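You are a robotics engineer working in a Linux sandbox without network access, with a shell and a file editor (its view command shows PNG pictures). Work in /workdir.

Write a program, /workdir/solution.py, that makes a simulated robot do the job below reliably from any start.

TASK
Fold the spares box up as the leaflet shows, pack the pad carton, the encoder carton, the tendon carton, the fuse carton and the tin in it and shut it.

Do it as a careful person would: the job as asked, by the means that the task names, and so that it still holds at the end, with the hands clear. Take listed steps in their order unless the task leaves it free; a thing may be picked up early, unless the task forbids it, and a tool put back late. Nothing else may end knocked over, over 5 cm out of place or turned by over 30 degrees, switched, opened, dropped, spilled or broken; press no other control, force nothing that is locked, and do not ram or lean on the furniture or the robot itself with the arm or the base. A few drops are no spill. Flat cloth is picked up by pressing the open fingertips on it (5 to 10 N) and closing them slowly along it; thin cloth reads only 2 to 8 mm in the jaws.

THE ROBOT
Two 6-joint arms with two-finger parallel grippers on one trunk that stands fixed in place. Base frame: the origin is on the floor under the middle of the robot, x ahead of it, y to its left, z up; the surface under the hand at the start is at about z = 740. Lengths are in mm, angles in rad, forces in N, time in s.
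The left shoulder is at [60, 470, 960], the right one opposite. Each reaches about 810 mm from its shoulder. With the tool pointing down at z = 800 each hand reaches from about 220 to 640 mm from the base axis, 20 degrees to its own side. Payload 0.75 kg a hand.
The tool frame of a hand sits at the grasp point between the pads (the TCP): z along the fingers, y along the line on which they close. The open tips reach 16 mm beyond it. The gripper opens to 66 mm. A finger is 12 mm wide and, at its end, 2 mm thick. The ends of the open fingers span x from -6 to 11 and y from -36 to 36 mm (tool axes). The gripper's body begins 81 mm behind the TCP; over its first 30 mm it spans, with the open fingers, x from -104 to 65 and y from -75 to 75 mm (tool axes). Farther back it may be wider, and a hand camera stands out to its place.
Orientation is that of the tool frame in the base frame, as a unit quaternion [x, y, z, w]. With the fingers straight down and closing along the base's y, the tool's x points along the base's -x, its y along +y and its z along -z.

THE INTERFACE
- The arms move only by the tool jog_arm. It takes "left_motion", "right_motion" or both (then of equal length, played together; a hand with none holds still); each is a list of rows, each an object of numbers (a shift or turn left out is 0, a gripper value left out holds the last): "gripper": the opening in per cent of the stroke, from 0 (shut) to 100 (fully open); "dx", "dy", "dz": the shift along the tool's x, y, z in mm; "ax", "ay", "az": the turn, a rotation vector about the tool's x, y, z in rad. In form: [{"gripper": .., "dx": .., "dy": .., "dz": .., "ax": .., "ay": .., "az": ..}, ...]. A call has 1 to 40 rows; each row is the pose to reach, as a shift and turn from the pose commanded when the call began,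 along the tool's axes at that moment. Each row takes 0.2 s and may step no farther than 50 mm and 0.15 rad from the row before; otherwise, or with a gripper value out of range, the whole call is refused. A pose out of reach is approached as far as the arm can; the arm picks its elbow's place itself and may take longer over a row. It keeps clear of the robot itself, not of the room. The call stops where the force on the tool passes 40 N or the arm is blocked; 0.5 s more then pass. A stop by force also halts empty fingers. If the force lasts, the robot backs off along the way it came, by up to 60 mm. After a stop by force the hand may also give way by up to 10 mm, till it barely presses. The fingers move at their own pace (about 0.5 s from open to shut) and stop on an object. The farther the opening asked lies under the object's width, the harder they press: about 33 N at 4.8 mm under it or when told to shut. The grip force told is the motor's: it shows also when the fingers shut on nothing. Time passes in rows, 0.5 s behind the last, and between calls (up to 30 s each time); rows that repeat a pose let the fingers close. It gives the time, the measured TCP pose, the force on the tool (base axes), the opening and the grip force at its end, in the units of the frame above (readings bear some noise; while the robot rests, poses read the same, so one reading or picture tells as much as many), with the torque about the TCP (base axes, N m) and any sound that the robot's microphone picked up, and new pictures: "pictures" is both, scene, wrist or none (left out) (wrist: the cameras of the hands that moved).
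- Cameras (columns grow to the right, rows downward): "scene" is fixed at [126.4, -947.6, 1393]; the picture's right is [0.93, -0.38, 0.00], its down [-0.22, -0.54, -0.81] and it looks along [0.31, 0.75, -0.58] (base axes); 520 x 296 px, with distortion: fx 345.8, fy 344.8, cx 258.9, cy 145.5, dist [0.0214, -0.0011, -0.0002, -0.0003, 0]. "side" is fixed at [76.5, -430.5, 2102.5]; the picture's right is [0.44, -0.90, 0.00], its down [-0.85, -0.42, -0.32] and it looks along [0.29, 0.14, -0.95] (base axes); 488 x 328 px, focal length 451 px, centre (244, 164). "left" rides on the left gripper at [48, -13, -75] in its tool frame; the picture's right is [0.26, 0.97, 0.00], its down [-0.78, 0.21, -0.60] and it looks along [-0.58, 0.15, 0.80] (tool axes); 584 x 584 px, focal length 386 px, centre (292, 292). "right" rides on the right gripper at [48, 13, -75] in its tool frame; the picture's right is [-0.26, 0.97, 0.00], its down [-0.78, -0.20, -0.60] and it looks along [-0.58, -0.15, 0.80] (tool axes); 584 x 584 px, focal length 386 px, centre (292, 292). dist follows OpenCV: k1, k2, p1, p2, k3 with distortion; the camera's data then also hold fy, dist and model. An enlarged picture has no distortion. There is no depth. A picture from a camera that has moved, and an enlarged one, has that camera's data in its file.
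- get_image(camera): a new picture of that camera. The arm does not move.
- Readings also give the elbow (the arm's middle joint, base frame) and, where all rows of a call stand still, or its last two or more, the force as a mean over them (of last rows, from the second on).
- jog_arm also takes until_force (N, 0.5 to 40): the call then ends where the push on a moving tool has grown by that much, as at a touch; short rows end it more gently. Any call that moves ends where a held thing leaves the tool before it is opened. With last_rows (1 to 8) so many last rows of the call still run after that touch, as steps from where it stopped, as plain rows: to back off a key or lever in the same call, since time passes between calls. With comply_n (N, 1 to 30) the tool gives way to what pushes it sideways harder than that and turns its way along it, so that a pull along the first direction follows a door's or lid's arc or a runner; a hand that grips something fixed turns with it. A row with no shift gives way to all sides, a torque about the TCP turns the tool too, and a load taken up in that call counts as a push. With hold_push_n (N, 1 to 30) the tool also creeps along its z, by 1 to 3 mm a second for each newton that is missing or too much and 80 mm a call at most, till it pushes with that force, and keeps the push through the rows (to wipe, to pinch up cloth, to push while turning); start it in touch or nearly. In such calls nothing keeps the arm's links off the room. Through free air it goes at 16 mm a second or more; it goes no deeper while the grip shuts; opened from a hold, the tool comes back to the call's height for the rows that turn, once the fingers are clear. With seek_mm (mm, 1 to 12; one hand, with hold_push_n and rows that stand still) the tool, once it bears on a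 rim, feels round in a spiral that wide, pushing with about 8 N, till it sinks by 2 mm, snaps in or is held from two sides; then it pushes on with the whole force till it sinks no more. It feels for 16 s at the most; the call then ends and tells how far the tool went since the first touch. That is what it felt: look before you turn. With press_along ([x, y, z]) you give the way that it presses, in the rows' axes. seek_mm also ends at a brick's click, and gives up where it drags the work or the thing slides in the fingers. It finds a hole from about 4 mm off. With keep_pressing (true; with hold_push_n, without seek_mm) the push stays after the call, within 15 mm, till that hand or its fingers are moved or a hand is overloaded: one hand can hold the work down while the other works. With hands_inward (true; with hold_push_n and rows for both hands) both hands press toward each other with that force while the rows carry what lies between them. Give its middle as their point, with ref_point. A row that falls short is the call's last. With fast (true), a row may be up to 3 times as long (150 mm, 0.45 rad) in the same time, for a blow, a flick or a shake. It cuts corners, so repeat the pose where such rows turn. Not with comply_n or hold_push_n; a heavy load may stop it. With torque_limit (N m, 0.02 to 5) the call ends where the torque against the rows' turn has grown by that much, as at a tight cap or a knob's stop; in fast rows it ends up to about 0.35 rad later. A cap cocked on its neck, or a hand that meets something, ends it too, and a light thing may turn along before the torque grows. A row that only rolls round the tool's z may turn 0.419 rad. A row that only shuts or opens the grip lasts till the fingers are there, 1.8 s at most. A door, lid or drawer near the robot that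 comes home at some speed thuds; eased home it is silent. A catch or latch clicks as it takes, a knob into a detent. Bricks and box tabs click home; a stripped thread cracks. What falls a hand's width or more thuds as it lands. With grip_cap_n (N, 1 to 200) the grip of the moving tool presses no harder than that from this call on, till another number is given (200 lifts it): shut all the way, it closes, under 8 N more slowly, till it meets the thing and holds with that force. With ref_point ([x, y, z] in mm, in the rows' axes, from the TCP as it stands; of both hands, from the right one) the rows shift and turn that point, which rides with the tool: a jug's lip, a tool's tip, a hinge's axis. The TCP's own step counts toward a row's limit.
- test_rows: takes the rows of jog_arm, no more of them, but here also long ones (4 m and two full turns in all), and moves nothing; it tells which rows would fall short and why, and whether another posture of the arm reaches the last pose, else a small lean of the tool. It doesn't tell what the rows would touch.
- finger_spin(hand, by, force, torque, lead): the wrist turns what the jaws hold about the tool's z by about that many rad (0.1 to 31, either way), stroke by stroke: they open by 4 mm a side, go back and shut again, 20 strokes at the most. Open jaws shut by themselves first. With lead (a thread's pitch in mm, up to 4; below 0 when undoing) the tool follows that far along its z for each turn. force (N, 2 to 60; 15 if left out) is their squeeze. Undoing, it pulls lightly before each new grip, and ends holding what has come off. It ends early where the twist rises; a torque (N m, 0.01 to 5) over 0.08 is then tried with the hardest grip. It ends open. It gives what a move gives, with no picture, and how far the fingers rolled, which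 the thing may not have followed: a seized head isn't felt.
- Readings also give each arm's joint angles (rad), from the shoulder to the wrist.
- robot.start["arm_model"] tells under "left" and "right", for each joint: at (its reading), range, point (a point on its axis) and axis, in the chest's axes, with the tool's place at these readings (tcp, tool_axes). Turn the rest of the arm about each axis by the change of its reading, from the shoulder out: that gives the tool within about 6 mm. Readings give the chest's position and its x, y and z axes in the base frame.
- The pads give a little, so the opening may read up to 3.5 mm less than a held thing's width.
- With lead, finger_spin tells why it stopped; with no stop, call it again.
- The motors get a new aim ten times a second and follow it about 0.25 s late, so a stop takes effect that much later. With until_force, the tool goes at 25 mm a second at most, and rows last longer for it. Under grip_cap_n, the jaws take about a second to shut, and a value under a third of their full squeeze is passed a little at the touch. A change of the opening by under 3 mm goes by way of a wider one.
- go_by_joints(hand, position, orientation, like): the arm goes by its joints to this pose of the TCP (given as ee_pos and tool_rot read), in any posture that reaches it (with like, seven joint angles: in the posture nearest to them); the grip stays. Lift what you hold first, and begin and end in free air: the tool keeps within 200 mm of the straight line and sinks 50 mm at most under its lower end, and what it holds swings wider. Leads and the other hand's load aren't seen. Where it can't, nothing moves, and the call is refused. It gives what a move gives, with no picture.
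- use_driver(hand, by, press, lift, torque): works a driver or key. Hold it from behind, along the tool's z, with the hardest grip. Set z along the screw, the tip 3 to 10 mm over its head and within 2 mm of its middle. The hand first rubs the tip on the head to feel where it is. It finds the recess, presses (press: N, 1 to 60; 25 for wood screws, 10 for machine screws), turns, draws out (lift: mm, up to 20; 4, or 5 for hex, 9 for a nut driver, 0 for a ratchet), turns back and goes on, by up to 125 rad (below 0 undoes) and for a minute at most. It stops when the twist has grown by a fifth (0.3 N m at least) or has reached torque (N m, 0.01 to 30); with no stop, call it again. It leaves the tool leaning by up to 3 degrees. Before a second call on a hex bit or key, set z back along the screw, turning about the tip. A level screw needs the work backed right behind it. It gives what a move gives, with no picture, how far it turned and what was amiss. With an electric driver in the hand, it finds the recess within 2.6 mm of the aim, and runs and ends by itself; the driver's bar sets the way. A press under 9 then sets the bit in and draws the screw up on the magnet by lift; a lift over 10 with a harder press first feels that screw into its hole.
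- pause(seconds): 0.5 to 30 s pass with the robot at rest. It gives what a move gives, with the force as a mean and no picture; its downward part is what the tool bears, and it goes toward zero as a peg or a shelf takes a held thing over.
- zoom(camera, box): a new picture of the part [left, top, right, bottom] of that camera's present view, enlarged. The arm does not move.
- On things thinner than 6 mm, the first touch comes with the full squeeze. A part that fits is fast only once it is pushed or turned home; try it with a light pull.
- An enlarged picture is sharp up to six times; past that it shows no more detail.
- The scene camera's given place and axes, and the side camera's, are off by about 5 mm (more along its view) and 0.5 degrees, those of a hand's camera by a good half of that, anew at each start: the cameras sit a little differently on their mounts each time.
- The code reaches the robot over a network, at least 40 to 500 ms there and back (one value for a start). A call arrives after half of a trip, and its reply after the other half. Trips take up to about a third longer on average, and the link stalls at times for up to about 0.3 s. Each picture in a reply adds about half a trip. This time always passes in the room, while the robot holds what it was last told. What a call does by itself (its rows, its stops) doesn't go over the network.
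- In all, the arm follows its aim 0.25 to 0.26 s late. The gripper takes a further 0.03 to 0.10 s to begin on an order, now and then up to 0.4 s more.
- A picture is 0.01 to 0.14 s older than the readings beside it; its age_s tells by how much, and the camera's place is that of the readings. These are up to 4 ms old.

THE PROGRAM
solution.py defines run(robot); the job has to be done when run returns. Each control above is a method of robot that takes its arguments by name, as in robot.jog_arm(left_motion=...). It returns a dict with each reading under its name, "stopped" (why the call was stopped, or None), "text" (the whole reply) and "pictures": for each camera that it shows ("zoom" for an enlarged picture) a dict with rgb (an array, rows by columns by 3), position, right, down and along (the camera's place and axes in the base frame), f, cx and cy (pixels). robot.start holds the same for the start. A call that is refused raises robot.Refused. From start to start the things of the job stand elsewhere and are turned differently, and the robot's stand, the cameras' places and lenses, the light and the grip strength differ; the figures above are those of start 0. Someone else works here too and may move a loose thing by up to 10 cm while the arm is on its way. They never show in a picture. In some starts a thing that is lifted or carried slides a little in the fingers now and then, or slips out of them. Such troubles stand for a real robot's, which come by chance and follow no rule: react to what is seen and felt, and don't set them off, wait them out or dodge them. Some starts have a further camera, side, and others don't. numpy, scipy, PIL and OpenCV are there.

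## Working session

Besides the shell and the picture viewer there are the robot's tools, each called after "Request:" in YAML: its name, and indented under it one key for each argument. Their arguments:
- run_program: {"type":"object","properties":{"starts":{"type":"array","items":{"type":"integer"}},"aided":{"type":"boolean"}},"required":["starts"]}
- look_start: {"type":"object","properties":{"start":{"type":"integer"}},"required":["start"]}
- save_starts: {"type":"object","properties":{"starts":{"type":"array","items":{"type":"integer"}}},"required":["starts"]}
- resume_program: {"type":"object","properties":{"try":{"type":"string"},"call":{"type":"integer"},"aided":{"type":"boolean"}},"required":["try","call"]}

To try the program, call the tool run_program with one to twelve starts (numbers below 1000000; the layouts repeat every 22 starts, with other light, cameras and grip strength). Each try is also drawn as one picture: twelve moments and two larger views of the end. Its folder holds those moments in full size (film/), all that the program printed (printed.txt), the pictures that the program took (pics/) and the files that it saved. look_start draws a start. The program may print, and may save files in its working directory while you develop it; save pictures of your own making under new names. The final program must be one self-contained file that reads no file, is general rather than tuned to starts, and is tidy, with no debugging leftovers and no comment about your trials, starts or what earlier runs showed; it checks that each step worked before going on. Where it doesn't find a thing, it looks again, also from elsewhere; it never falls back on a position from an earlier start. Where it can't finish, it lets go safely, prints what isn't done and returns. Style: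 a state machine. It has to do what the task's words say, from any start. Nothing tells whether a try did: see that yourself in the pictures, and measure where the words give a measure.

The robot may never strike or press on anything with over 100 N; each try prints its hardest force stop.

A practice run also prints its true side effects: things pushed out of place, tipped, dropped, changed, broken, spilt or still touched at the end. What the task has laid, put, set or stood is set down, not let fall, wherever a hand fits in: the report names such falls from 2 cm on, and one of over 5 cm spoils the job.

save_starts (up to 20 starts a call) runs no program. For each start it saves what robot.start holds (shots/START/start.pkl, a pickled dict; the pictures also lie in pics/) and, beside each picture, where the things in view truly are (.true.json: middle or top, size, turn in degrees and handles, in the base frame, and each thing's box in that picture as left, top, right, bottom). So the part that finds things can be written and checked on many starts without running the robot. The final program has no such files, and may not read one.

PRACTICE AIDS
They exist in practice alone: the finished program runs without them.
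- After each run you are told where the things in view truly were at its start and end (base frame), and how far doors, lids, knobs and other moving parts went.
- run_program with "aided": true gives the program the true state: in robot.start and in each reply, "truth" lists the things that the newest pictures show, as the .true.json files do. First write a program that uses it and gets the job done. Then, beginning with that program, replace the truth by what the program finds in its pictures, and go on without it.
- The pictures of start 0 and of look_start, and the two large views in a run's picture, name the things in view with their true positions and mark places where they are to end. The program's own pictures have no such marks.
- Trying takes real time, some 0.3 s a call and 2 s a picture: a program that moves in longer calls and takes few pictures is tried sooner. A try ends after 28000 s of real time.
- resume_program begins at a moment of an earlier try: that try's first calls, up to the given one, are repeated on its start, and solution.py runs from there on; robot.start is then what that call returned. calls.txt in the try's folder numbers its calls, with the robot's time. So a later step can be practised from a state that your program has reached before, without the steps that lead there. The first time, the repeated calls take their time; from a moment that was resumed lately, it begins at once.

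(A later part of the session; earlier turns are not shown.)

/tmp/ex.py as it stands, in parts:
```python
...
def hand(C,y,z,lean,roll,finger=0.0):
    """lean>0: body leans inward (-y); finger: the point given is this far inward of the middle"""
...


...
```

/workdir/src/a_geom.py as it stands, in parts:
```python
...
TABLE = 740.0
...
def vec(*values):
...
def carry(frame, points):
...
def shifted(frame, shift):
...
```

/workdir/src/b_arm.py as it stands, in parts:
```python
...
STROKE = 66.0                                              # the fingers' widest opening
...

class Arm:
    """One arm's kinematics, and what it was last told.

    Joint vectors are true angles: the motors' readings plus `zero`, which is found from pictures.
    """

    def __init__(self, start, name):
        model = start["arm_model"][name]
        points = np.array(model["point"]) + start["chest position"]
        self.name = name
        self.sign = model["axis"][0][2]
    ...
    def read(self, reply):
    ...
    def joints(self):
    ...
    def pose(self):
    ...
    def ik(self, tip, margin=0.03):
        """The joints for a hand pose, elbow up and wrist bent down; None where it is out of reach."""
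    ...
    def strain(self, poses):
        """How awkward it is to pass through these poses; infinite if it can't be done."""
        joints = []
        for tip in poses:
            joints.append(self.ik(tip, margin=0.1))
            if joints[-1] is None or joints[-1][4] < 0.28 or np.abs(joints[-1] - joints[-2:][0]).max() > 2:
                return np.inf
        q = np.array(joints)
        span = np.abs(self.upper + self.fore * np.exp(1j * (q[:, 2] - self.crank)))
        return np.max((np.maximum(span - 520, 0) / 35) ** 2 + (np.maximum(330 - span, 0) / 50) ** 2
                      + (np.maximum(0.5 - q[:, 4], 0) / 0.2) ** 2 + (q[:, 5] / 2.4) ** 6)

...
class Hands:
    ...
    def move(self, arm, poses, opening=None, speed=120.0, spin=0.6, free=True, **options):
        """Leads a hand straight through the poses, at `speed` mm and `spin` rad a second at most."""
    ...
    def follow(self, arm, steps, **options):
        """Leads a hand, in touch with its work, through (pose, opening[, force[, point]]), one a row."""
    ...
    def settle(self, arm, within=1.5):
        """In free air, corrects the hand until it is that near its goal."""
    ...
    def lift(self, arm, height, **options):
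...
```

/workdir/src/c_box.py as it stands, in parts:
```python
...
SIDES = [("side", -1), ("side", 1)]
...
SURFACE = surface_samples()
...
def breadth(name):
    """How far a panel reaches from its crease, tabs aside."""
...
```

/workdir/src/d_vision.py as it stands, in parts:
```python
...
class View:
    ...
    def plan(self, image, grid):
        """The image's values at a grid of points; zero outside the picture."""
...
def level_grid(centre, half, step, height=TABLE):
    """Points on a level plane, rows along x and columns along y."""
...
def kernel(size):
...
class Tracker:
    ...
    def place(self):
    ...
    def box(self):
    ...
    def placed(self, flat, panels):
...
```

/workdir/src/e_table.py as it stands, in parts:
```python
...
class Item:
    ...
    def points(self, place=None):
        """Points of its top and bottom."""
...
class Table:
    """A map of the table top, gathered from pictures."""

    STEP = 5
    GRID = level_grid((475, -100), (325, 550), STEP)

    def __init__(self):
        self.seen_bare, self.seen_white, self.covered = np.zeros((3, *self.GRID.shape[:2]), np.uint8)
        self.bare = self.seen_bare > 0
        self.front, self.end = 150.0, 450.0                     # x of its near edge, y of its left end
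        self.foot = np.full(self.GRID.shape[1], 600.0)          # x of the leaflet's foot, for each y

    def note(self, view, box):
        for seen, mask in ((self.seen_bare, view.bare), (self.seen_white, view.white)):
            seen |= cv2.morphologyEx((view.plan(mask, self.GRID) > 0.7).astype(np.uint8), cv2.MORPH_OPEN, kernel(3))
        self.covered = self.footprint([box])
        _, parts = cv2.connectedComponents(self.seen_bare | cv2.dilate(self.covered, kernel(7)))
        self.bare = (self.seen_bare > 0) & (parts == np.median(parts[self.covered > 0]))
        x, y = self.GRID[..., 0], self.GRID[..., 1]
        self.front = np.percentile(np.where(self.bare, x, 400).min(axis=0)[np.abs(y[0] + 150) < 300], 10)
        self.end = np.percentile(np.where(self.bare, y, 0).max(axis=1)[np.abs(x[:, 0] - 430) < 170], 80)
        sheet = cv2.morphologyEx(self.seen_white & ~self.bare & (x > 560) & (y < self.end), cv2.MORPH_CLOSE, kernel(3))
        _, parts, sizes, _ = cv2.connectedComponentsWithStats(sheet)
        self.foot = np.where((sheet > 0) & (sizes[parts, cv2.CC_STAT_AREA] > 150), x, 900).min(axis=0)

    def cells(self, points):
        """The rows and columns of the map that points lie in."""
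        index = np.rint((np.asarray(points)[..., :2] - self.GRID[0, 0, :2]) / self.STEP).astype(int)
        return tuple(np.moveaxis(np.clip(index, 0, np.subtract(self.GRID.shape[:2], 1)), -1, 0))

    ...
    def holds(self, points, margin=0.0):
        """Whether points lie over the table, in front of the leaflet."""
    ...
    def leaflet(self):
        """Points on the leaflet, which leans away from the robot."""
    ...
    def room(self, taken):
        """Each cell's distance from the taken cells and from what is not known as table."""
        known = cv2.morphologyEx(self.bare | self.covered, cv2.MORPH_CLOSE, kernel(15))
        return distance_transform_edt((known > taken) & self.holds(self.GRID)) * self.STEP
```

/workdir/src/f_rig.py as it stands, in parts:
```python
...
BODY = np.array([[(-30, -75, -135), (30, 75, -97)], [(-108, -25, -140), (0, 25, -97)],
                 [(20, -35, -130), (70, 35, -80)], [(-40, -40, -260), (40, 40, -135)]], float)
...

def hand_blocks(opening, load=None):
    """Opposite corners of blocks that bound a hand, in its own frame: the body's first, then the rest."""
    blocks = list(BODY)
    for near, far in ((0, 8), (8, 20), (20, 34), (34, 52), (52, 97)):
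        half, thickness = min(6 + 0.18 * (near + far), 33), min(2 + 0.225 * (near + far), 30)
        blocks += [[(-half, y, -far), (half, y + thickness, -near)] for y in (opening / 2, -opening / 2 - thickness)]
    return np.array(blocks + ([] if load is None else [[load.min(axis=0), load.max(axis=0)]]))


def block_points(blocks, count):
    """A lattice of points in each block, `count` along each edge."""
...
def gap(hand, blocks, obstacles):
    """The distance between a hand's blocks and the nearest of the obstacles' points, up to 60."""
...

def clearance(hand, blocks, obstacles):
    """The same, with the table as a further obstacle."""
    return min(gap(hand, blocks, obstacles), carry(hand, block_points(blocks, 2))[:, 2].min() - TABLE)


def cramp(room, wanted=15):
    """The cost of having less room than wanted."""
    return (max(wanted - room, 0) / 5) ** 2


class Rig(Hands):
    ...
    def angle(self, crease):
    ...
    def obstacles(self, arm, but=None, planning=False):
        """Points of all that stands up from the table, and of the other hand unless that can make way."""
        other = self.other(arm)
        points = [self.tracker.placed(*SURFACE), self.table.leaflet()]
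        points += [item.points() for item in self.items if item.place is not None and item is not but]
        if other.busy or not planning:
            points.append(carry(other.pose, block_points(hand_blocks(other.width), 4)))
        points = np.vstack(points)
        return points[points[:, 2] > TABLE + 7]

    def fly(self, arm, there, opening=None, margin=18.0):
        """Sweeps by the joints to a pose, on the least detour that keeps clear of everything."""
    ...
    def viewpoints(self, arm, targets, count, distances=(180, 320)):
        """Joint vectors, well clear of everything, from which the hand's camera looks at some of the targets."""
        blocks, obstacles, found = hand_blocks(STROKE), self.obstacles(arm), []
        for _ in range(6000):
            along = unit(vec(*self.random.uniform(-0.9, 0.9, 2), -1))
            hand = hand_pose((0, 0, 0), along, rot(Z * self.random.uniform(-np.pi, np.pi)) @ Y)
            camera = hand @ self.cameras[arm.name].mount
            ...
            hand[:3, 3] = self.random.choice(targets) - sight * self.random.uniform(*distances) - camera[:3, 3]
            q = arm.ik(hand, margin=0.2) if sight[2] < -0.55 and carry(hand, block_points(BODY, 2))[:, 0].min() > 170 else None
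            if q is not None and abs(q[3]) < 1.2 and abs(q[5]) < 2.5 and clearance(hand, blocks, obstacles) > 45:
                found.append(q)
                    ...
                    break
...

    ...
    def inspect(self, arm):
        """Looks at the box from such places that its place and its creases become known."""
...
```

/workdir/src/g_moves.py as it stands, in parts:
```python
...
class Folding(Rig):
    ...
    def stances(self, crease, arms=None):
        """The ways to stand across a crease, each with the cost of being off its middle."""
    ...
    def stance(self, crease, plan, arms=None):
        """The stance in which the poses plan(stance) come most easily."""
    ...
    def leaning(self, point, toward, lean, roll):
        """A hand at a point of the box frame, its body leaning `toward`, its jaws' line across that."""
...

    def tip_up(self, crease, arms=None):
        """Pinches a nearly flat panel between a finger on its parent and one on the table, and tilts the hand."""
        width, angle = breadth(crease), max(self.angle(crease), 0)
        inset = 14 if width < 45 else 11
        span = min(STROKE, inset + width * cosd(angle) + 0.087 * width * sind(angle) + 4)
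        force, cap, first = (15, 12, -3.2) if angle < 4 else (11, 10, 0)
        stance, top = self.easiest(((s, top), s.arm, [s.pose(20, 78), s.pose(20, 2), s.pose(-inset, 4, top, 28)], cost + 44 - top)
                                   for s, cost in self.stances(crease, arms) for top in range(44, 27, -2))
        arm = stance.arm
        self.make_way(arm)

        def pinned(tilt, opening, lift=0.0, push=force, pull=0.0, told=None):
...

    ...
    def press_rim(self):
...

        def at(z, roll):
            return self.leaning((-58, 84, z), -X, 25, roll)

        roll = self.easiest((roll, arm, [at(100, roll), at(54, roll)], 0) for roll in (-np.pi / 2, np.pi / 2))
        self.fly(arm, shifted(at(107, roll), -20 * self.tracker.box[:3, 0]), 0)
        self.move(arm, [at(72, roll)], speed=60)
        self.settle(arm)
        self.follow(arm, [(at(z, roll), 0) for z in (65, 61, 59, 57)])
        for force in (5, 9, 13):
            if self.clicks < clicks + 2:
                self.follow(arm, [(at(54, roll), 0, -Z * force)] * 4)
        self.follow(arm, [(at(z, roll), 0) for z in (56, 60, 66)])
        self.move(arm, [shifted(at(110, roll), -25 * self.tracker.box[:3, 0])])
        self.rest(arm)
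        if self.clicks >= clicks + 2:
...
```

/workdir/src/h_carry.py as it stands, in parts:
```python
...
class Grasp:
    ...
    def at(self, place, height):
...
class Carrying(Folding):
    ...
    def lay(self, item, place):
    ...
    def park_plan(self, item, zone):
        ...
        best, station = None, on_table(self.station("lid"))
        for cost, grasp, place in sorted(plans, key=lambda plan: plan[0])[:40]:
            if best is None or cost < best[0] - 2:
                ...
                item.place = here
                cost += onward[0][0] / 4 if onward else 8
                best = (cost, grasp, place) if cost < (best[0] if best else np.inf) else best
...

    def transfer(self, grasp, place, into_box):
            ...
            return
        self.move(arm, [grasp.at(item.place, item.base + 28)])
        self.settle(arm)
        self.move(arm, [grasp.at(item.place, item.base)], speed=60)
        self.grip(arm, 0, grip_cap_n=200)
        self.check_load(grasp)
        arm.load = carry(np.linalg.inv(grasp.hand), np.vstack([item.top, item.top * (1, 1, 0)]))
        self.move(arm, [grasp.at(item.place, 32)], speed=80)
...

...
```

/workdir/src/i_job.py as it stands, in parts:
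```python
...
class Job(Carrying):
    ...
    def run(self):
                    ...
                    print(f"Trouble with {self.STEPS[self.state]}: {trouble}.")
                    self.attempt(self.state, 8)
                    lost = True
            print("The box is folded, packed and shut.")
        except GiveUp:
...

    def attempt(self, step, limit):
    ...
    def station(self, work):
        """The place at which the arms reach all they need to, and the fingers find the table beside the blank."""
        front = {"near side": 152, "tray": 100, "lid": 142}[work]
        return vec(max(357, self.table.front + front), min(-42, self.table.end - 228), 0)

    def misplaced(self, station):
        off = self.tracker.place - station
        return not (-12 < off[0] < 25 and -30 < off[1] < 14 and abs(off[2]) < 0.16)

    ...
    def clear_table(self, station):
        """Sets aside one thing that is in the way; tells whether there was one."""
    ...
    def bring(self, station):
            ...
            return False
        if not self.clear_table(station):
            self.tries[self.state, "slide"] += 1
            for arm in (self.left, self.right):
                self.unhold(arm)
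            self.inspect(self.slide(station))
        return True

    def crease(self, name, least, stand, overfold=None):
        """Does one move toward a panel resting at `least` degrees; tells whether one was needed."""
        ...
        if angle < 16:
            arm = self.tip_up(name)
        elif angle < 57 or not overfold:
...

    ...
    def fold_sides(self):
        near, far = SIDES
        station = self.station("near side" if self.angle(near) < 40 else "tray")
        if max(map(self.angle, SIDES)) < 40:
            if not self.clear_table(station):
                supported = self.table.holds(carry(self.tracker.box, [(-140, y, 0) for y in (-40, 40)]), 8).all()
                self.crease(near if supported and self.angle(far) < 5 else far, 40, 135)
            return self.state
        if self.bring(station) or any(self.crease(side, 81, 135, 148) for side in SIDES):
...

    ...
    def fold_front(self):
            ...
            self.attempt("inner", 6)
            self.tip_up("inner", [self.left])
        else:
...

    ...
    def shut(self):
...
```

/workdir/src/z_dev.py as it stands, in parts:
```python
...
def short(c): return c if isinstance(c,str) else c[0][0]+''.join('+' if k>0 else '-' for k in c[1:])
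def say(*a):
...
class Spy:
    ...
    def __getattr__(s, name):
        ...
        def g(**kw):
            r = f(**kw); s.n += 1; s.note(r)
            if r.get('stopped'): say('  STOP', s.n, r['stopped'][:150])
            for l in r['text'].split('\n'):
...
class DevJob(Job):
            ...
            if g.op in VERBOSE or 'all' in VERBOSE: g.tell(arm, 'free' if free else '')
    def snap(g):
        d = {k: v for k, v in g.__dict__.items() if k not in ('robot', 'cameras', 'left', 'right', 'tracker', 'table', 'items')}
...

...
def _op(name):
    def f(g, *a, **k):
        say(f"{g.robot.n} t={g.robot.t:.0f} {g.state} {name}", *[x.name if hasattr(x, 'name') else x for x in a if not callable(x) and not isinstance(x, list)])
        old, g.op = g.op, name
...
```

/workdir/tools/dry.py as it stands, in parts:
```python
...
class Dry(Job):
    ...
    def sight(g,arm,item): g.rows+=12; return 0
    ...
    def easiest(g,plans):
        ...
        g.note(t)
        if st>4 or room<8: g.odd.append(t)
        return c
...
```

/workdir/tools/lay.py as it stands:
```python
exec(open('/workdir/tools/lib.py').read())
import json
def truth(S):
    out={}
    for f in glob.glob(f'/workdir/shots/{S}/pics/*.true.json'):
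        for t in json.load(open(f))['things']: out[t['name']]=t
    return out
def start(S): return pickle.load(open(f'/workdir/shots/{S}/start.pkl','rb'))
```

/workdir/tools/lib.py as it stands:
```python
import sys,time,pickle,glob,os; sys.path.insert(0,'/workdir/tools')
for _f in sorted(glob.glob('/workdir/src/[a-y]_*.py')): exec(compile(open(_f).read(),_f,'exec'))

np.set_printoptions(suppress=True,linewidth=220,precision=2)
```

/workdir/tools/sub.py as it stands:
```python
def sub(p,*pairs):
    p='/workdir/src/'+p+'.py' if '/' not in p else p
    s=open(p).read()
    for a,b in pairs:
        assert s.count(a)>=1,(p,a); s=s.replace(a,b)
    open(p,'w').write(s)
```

View /workdir/out/b.png

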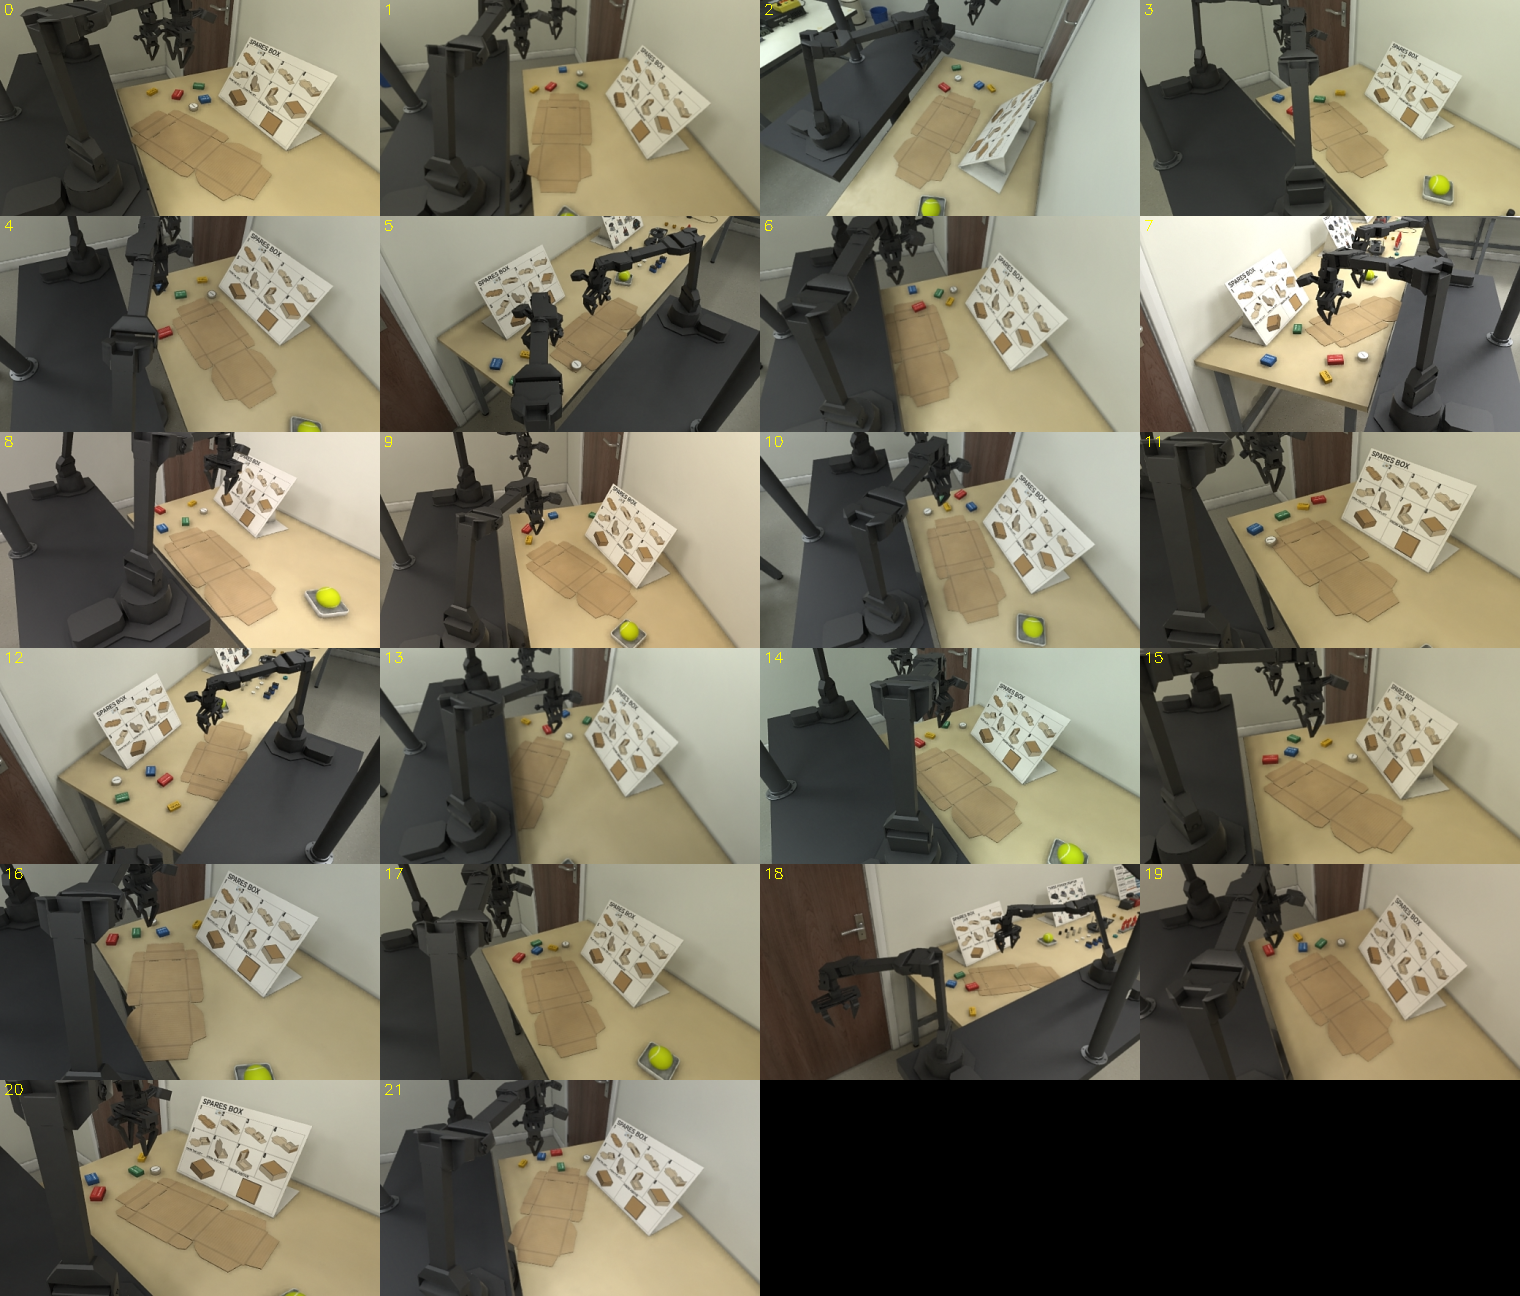

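```bash
cd /workdir && export OMP_NUM_THREADS=1 OPENBLAS_NUM_THREADS=1 && python3 - <<'E'
exec(open('/workdir/tools/sub.py').read())
s=open('src/f_rig.py').read()
i=s.index('def hand_blocks'); j=s.index('def cramp')
shapes=s[i:j]
s=s[:i]+s[j:]
body=s[s.index('BODY = '):s.index('DETOURS')]
s=s.replace(body,'')
open('src/f_rig.py','w').write(s)
shapes=shapes.replace('''def clearance(hand, blocks, obstacles):
    """The same, with the table as a further obstacle."""
    return min(gap(hand, blocks, obstacles), carry(hand, block_points(blocks, 2))[:, 2].min() - TABLE)
''','''def clearance(hand, blocks, obstacles):
    """The same, with the table and the robot's trunk as further obstacles."""
    corners = carry(hand, block_points(blocks, 2))
    return min(gap(hand, blocks, obstacles), corners[:, 2].min() - TABLE, off_trunk(corners) + 12)


def off_trunk(points):
    """How far the points are from the space that the robot keeps free round its trunk."""
    return (points[:, ::2] - (180, 890)).max(axis=1).min()
''')
sub('b_arm',("\n\nclass Arm:",body+"\n\n"+shapes+"class Arm:"),
("""            if joints[-1] is None or joints[-1][4] < 0.28 or np.abs(joints[-1] - joints[-2:][0]).max() > 2:
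                return np.inf
""","""            if (joints[-1] is None or joints[-1][4] < 0.28 or np.abs(joints[-1] - joints[-2:][0]).max() > 2
                    or off_trunk(carry(tip, block_points(BODY, 2))) < 10):
                return np.inf
"""))
sub('f_rig',("points = [self.tracker.placed(*SURFACE), self.table.leaflet()]","points = [self.tracker.placed(*SURFACE), self.table.leaflet(), self.table.clutter]"),
("""            q = arm.ik(hand, margin=0.2) if sight[2] < -0.55 and carry(hand, block_points(BODY, 2))[:, 0].min() > 170 else None
""","""            q = arm.ik(hand, margin=0.2) if sight[2] < -0.55 and hand[0, 3] > 240 else None
"""))
sub('e_table',("GRID = level_grid((475, -100), (325, 550), STEP)","GRID = level_grid((475, -175), (325, 625), STEP)"),
("""        self.bare = self.seen_bare > 0
        self.front""","""        self.bare = self.known = self.seen_bare > 0
        self.clutter = np.zeros((0, 3))                         # points on what may stand to the right of the work
        self.front"""),
("""x, 900).min(axis=0)

    def cells""","""x, 900).min(axis=0)
        self.known = cv2.morphologyEx(self.bare | self.covered, cv2.MORPH_CLOSE, kernel(15)) > 0
        unknown = (self.holds(self.GRID, 30) & (y < -520) & (x < 700) & ~self.known)[::4, ::4]
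        self.clutter = np.vstack([self.GRID[::4, ::4][unknown] + Z * height for height in (30, 80)])

    def cells"""),
("""        known = cv2.morphologyEx(self.bare | self.covered, cv2.MORPH_CLOSE, kernel(15))
        return distance_transform_edt((known > taken) & self.holds(self.GRID)) * self.STEP""",
"""        return distance_transform_edt((self.known > taken) & self.holds(self.GRID) & (self.GRID[..., 1] > -520)) * self.STEP"""))
sub('i_job',("""                supported = self.table.holds(carry(self.tracker.box, [(-140, y, 0) for y in (-40, 40)]), 8).all()
                self.crease(near if supported and self.angle(far) < 5 else far, 40, 135)
""","""                handier = far if self.tracker.place[0] < 425 else near
                self.crease(max(SIDES, key=lambda side: self.angle(side) + 5 * (side == handier)), 40, 135)
"""),("self.attempt(self.state, 8)","self.attempt(self.state, 10)"))
sub('h_carry',("""        self.move(arm, [grasp.at(item.place, item.base + 28)])
        self.settle(arm)
""","""        self.move(arm, [grasp.at(item.place, item.base + 28)])
        self.settle(arm)
        if self.sight(arm, item) > 8:
            self.lift(arm, 40)
            return
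"""))
sub('z_dev',("*[x.name if hasattr(x, 'name') else x for x in a","*[x.name if hasattr(x, 'name') else f'{x.arm.name[0]} {x.item.name} lean {x.cost * 15:.0f}' if isinstance(x, Grasp) else x for x in a"),
("    def snap(g):","""    def easiest(g, plans):
        c = super().easiest(plans); s = c[0] if isinstance(c, tuple) else c
        if isinstance(s, Stance): say(f"     stance {s.arm.name[0]} {s.station} {s.roll:.0f}", c[1] if isinstance(c, tuple) else '')
        return c
    def snap(g):"""),
("if r.get('stopped'): say('  STOP', s.n, r['stopped'][:150])","if r.get('stopped'): say('  STOP', s.n, r['stopped'][:90], [r.get(a + '_contact_force') for a in ('left', 'right')])"))
E
(python3 tools/dry.py 0 1 2 3 4 5 6 7 8 9 10 > out/d1.txt &  python3 tools/dry.py 11 12 13 14 15 16 17 18 19 20 21 > out/d2.txt; wait); cat out/d1.txt out/d2.txt | cut -c1-260 | uniq
```

```text
== 0 Trouble with the side walls: no hand can reach the work.
Trouble with the side walls: no hand can reach the work.
Not done: the side walls; the ears; the front wall; the lid's wings and flap; the back wall; the packing; shutting the lid.
   t=60 cpu=5 moves=3 
== 1 Trouble with the front wall: no hand can reach the work.
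Trouble with the front wall: no hand can reach the work.
Not done: the front wall; the lid's wings and flap; the back wall; the packing; shutting the lid.
   t=575 cpu=7 moves=2 
== 2 Trouble with the front wall: no hand can reach the work.
Trouble with the front wall: no hand can reach the work.
Not done: the front wall; the lid's wings and flap; the back wall; the packing; shutting the lid.
   t=557 cpu=9 moves=2 stand r (('side', 1), -18, 3) 135 strain 3.2 room 8
== 3 Trouble with the side walls: the right hand can't reach [ 522. -106.  747.].
Trouble with the front wall: no hand can reach the work.
Not done: the front wall; the lid's wings and flap; the back wall; the packing; shutting the lid.
   t=568 cpu=8 moves=2 tip_up r (('side', 1), -52, 3) 44 strain 4.4 room 60 ; stand r (('side', 1), -52, 3) 135 strain 4.9 room 60 ; slide r (('side', 1), -36, 0) 1 strain 6.1 room 51
== 4 Trouble with the front wall: no hand can reach the work.
Trouble with the front wall: no hand can reach the work.
Not done: the front wall; the lid's wings and flap; the back wall; the packing; shutting the lid.
   t=557 cpu=8 moves=2 tip_up r (('side', -1), -52, 3) 30 strain 4.5 room 60 ; stand r (('side', -1), -18, 0) 105 strain 4.0 room 60 ; stand r (('side', 1), -18, 3) 135 strain 3.2 room 8
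== 5 Trouble with the front wall: no hand can reach the work.
Trouble with the front wall: no hand can reach the work.
Not done: the front wall; the lid's wings and flap; the back wall; the packing; shutting the lid.
   t=603 cpu=7 moves=3 slide r (('side', 1), -18, 3) 1 strain 4.3 room 51
== 6 Trouble with the side walls: no hand can reach the work.
Trouble with the side walls: no hand can reach the work.
Not done: the side walls; the ears; the front wall; the lid's wings and flap; the back wall; the packing; shutting the lid.
   t=146 cpu=6 moves=4 
== 7 Trouble with the side walls: no hand can reach the work.
Trouble with the side walls: no hand can reach the work.
Not done: the side walls; the ears; the front wall; the lid's wings and flap; the back wall; the packing; shutting the lid.
   t=118 cpu=6 moves=3 
== 8 Trouble with the front wall: no hand can reach the work.
Trouble with the front wall: no hand can reach the work.
Not done: the front wall; the lid's wings and flap; the back wall; the packing; shutting the lid.
   t=601 cpu=9 moves=3 slide r (('side', 1), -18, 3) 1 strain 4.2 room 52
== 9 Trouble with the front wall: no hand can reach the work.
Trouble with the front wall: no hand can reach the work.
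Not done: the front wall; the lid's wings and flap; the back wall; the packing; shutting the lid.
   t=559 cpu=8 moves=2 tip_up r (('side', -1), 0, 3) 38 strain 4.2 room 60 ; stand r (('side', 1), -18, 3) 135 strain 3.2 room 8
== 10 Trouble with the side walls: no hand can reach the work.
Trouble with the side walls: no hand can reach the work.
Not done: the side walls; the ears; the front wall; the lid's wings and flap; the back wall; the packing; shutting the lid.
   t=131 cpu=6 moves=3 
== 11 Trouble with the front wall: no hand can reach the work.
Trouble with the front wall: no hand can reach the work.
Not done: the front wall; the lid's wings and flap; the back wall; the packing; shutting the lid.
   t=575 cpu=10 moves=3 stand r (('side', 1), -18, 3) 135 strain 3.2 room 8
== 12 Trouble with the side walls: no hand can reach the work.
Trouble with the side walls: no hand can reach the work.
Not done: the side walls; the ears; the front wall; the lid's wings and flap; the back wall; the packing; shutting the lid.
   t=107 cpu=5 moves=2 
== 13 Trouble with the side walls: no hand can reach the work.
Trouble with the side walls: no hand can reach the work.
Not done: the side walls; the ears; the front wall; the lid's wings and flap; the back wall; the packing; shutting the lid.
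   t=121 cpu=7 moves=3 
== 14 Trouble with the side walls: no hand can reach the work.
Trouble with the side walls: no hand can reach the work.
Not done: the side walls; the ears; the front wall; the lid's wings and flap; the back wall; the packing; shutting the lid.
   t=120 cpu=5 moves=3 
== 15 Trouble with the side walls: no hand can reach the work.
Trouble with the side walls: no hand can reach the work.
Not done: the side walls; the ears; the front wall; the lid's wings and flap; the back wall; the packing; shutting the lid.
   t=118 cpu=5 moves=3 
== 16 Trouble with the front wall: no hand can reach the work.
Trouble with the front wall: no hand can reach the work.
Not done: the front wall; the lid's wings and flap; the back wall; the packing; shutting the lid.
   t=540 cpu=8 moves=0 slide r (('side', 1), -18, 3) 1 strain 4.2 room 51
== 17 Trouble with the front wall: no hand can reach the work.
Trouble with the front wall: no hand can reach the work.
Not done: the front wall; the lid's wings and flap; the back wall; the packing; shutting the lid.
   t=542 cpu=7 moves=1 stand r (('side', 1), -18, 3) 135 strain 3.2 room 8
== 18 Trouble with the front wall: no hand can reach the work.
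Trouble with the front wall: no hand can reach the work.
Not done: the front wall; the lid's wings and flap; the back wall; the packing; shutting the lid.
   t=584 cpu=9 moves=3 stand r (('side', 1), -18, 3) 135 strain 3.2 room 8
== 19 Trouble with the front wall: no hand can reach the work.
Trouble with the front wall: no hand can reach the work.
Not done: the front wall; the lid's wings and flap; the back wall; the packing; shutting the lid.
   t=557 cpu=8 moves=2 stand r (('side', 1), -18, 3) 135 strain 3.2 room 8
== 20 Trouble with the front wall: no hand can reach the work.
Trouble with the front wall: no hand can reach the work.
Not done: the front wall; the lid's wings and flap; the back wall; the packing; shutting the lid.
   t=594 cpu=9 moves=4 stand r (('side', 1), -18, 3) 135 strain 3.2 room 8
== 21 Trouble with the side walls: no hand can reach the work.
Trouble with the side walls: no hand can reach the work.
Not done: the side walls; the ears; the front wall; the lid's wings and flap; the back wall; the packing; shutting the lid.
   t=104 cpu=4 moves=2 
```

```bash
cd /workdir && export OMP_NUM_THREADS=1 OPENBLAS_NUM_THREADS=1 && python3 - <<'E'
exec(open('/workdir/tools/sub.py').read())
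sub('b_arm',("(180, 890)","(178, 855)"),("off_trunk(carry(tip, block_points(BODY, 2))) < 10","off_trunk(carry(tip, HULL)) < 6"),
("class Arm:","HULL = block_points(hand_blocks(STROKE), 3)\n\n\nclass Arm:"))
sub('i_job',("""        front = {"near side": 152, "tray": 100, "lid": 142}[work]
        return vec(max(357, self.table.front + front), min(-42, self.table.end - 228), 0)""",
"""        least, front = {"near side": (385, 152), "tray": (360, 100), "lid": (374, 142)}[work]
        return vec(max(least, self.table.front + front), min(-42, self.table.end - 228), 0)"""),
("return not (-12 < off[0] < 25 and","return not (-12 < off[0] < 22 and"))
sub('g_moves',("""        def at(z, roll):
            return self.leaning((-58, 84, z), -X, 25, roll)

        roll = self.easiest((roll, arm, [at(100, roll), at(54, roll)], 0) for roll in (-np.pi / 2, np.pi / 2))
        self.fly(arm, shifted(at(107, roll), -20 * self.tracker.box[:3, 0]), 0)
        self.move(arm, [at(72, roll)], speed=60)
        self.settle(arm)
        self.follow(arm, [(at(z, roll), 0) for z in (65, 61, 59, 57)])
        for force in (5, 9, 13):
            if self.clicks < clicks + 2:
                self.follow(arm, [(at(54, roll), 0, -Z * force)] * 4)
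        self.follow(arm, [(at(z, roll), 0) for z in (56, 60, 66)])
        self.move(arm, [shifted(at(110, roll), -25 * self.tracker.box[:3, 0])])
""","""        def at(z, lean, roll):
            return self.leaning((-58 - max(z - 72, 0) / 2, 84, z), -X, lean, roll)

        way = self.easiest((way, arm, [at(107, *way), at(54, *way)], 25 - way[0])
                           for way in itertools.product((25, 21, 17), (-np.pi / 2, np.pi / 2)))
        self.fly(arm, at(107, *way), 0)
        self.move(arm, [at(72, *way)], speed=60)
        self.settle(arm)
        self.follow(arm, [(at(z, *way), 0) for z in (65, 61, 59, 57)])
        for force in (5, 9, 13):
            if self.clicks < clicks + 2:
                self.follow(arm, [(at(54, *way), 0, -Z * force)] * 4)
        self.follow(arm, [(at(z, *way), 0) for z in (56, 60, 66)])
        self.move(arm, [at(110, *way)])
"""))
E
(python3 tools/dry.py 0 1 2 3 4 5 6 7 8 9 10 > out/d1.txt &  python3 tools/dry.py 11 12 13 14 15 16 17 18 19 20 21 > out/d2.txt; wait); cat out/d1.txt out/d2.txt | cut -c1-220 | uniq | grep -v "^Not done" | sed 's/The box is folded, packed and shut./OK/' | paste -sd' ' | sed 's/== /\n/g'
```

```text
0 Trouble with the side walls: no hand can reach the work. Trouble with the side walls: no hand can reach the work.    t=77 cpu=6 moves=4  
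1 OK    t=800 cpu=17 moves=7  
2 OK    t=817 cpu=18 moves=9 stand r (('side', 1), -18, 3) 135 strain 3.4 room 8 
3 Trouble with the side walls: the right hand can't reach [ 522. -106.  747.]. OK    t=816 cpu=16 moves=8 tip_up r (('side', 1), -52, 3) 44 strain 4.4 room 60 ; stand r (('side', 1), -52, 3) 135 strain 4.9 room 60 ; slide r (('side', 1), -36, 0) 1 strain 6.1 room 51 
4 OK    t=799 cpu=18 moves=8 tip_up r (('side', -1), -52, 3) 30 strain 4.5 room 60 ; stand r (('side', -1), -18, 0) 105 strain 4.0 room 60 ; stand r (('side', 1), -18, 3) 135 strain 3.4 room 8 
5 OK    t=839 cpu=18 moves=8 slide r (('side', 1), -18, 3) 1 strain 4.3 room 51 
6 OK    t=855 cpu=16 moves=9  
7 OK    t=812 cpu=15 moves=8  
8 OK    t=875 cpu=17 moves=10 slide r (('side', 1), -18, 3) 1 strain 4.2 room 52 
9 OK    t=792 cpu=16 moves=7 tip_up r (('side', -1), 0, 3) 38 strain 4.2 room 60 ; stand r (('side', 1), -18, 3) 135 strain 3.4 room 8 
10 OK    t=864 cpu=20 moves=10  
11 OK    t=808 cpu=18 moves=8 stand r (('side', 1), -18, 3) 135 strain 3.4 room 8 
12 OK    t=830 cpu=17 moves=8  
13 OK    t=845 cpu=18 moves=9  
14 OK    t=821 cpu=18 moves=8  
15 OK    t=855 cpu=17 moves=10  
16 OK    t=784 cpu=14 moves=6 slide r (('side', 1), -18, 3) 1 strain 4.2 room 51 
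17 OK    t=769 cpu=14 moves=6 stand r (('side', 1), -18, 3) 135 strain 3.4 room 8 
18 OK    t=858 cpu=19 moves=10 stand r (('side', 1), -18, 3) 135 strain 3.4 room 8 
19 OK    t=804 cpu=14 moves=8 stand r (('side', 1), -18, 3) 135 strain 3.4 room 8 
20 OK    t=840 cpu=20 moves=10 stand r (('side', 1), -18, 3) 135 strain 3.4 room 8 
21 OK    t=786 cpu=15 moves=6 
```

```bash
cd /workdir && export OMP_NUM_THREADS=1 OPENBLAS_NUM_THREADS=1 && python3 - <<'E'
exec(open('/workdir/tools/sub.py').read())
sub('b_arm',("(np.maximum(330 - span, 0) / 50) ** 2","(np.maximum(330 - span, 0) / 25) ** 2"))
sub('g_moves',("""    def tip_up(self, crease, arms=None):
        \"\"\"Pinches a nearly flat panel between a finger on its parent and one on the table, and tilts the hand.\"\"\"
        width, angle = breadth(crease), max(self.angle(crease), 0)
""","""    def tip_up(self, creases, arms=None):
        \"\"\"Pinches a nearly flat panel between a finger on its parent and one on the table, and tilts the hand.

        Of several panels that are alike, it takes the handiest.
        \"\"\"
        width, angle = breadth(creases[0]), max(self.angle(creases[0]), 0)
"""),
("""        stance, top = self.easiest(((s, top), s.arm, [s.pose(20, 78), s.pose(20, 2), s.pose(-inset, 4, top, 28)], cost + 44 - top)
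                                   for s, cost in self.stances(crease, arms) for top in range(44, 27, -2))
        arm = stance.arm
""","""        stance, top = self.easiest(
            ((s, top), s.arm, [s.pose(20, 78), s.pose(22, 2, first), s.pose(-inset, 4, top, 28)], cost + (44 - top) / 2)
            for crease in creases for s, cost in self.stances(crease, arms) for top in range(44, 19, -3))
        arm, crease = stance.arm, stance.crease
"""))
sub('i_job',("""            if not self.clear_table(station):
                handier = far if self.tracker.place[0] < 425 else near
                self.crease(max(SIDES, key=lambda side: self.angle(side) + 5 * (side == handier)), 40, 135)
            return self.state
""","""            if self.clear_table(station):
                return self.state
            if max(map(self.angle, SIDES)) > 5:
                self.crease(max(SIDES, key=self.angle), 40, 135)
            else:
                self.attempt("first side", 6)
                self.inspect(self.tip_up(SIDES))
            return self.state
"""),("arm = self.tip_up(name)","arm = self.tip_up([name])"),('self.tip_up("inner", [self.left])','self.tip_up(["inner"], [self.left])'),
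("""        near, far = SIDES
        station = self.station("near side" if self.angle(near) < 40 else "tray")""","""        station = self.station("near side" if self.angle(("side", -1)) < 40 else "tray")"""))
sub('z_dev',(" and not isinstance(x, list)",""),("s.station} {s.roll:.0f}","short(s.crease)} {s.station} {s.roll:.0f}"))
s=open('tools/dry.py').read().replace("if st>4 or room<8:","if st>4.5 or room<7 or (g.op=='tip_up' and c[1]<38):"); open('tools/dry.py','w').write(s)
E
cat > tools/dryall.sh <<'E'
#!/bin/bash
cd /workdir; export OMP_NUM_THREADS=1 OPENBLAS_NUM_THREADS=1
(python3 tools/dry.py 0 1 2 3 4 5 6 7 8 9 10 > out/d1.txt &  python3 tools/dry.py 11 12 13 14 15 16 17 18 19 20 21 > out/d2.txt; wait); cat out/d1.txt out/d2.txt | cut -c1-260 | uniq | grep -v "^Not done" | sed 's/The box is folded, packed and shut./OK/' | paste -sd' ' | sed 's/== /\n/g'
E
chmod +x tools/dryall.sh; tools/dryall.sh
```

```text
0 OK    t=850 cpu=17 moves=10 tip_up r (('side', -1), -18, 0) 44 strain 11.8 room 60 ; stand r (('side', -1), 0, 0) 135 strain 8.4 room 60 
1 OK    t=787 cpu=14 moves=7  
2 OK    t=816 cpu=19 moves=9  
3 OK    t=804 cpu=16 moves=8  
4 OK    t=798 cpu=17 moves=8 tip_up r (('side', -1), -36, 0) 26 strain 4.2 room 60 
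5 OK    t=837 cpu=18 moves=8  
6 OK    t=852 cpu=15 moves=9  
7 OK    t=800 cpu=15 moves=8  
8 OK    t=871 cpu=14 moves=10  
9 OK    t=793 cpu=13 moves=7  
10 OK    t=851 cpu=16 moves=10  
11 OK    t=809 cpu=16 moves=8  
12 OK    t=828 cpu=16 moves=8  
13 OK    t=845 cpu=19 moves=9  
14 OK    t=817 cpu=17 moves=8  
15 Not done: the packing; shutting the lid.    t=850 cpu=16 moves=16  
16 OK    t=768 cpu=14 moves=6  
17 OK    t=769 cpu=12 moves=6  
18 OK    t=856 cpu=15 moves=10  
19 OK    t=802 cpu=11 moves=8  
20 OK    t=840 cpu=17 moves=10  
21 OK    t=771 cpu=14 moves=6 
```

```bash
cd /workdir && export OMP_NUM_THREADS=1 OPENBLAS_NUM_THREADS=1 && python3 tools/dry.py -v 15 | grep -v "strain" | cut -c1-120; python3 - <<'E'
exec(open('/workdir/tools/lay.py').read())
T=truth(15); print({n:(t['centre'][:2],t['yaw']) for n,t in T.items() if 'box ' not in n})
E
```

```text
== 15    ten l lean 0 [416. 139.]->[495. 205.] cost 0
   pad l lean 10 [287.   0.]->[570. 175.] cost 1
   enc l lean 10 [380.  30.]->[300. 220.] cost 0
   fus l lean 28 [547.  55.]->[240. 175.] cost 2
   pad l lean 28 [570. 175.]->[341. -82.] cost 0
   enc l lean 28 [300. 220.]->[402. -92.] cost 5
   ten l lean 0 [495. 205.]->[341.  -9.] cost 1
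   tin r lean 28 [607. -98.]->[402. -41.] cost 2
   fus l lean 20 [240. 175.]->[240. 175.] cost 0
   fus l lean 20 [240. 175.]->[240. 175.] cost 0
   fus l lean 20 [240. 175.]->[240. 175.] cost 0
   fus l lean 20 [240. 175.]->[240. 175.] cost 0
   fus l lean 20 [240. 175.]->[240. 175.] cost 0
   fus l lean 20 [240. 175.]->[240. 175.] cost 0
   fus l lean 20 [240. 175.]->[240. 175.] cost 0
   fus l lean 20 [240. 175.]->[240. 175.] cost 0
Not done: the packing; shutting the lid.
   t=850 cpu=16 moves=16 
{'spares box': ([412.0, -226.0], -151.0), 'pad carton': ([287.0, 0.0], 167.0), 'encoder carton': ([380.0, 30.0], -39.0), 'tendon carton': ([416.0, 139.0], 126.0), 'fuse carton': ([547.0, 55.0], 31.0), 'tin': ([607.0, -98.0], -127.0)}
```

```bash
cd /workdir && export OMP_NUM_THREADS=1 OPENBLAS_NUM_THREADS=1 && python3 - <<'E'
exec(open('/workdir/tools/sub.py').read())
sub('h_carry',("if onward else 8","if onward else 25"),("key=lambda plan: plan[0])[:40]","key=lambda plan: plan[0])[:120]"))
E
python3 tools/dry.py 15 | cut -c1-120; cat > ex/a.py <<'E'
STOP_AT = lambda g: g.state not in ('get_ready', 'fold_sides', 'fold_ears') or g.tries[g.state] > 2
E
./b ex/a.py
```

```text
== 15 Not done: the packing; shutting the lid.
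   t=850 cpu=15 moves=16 
2215 lines
```

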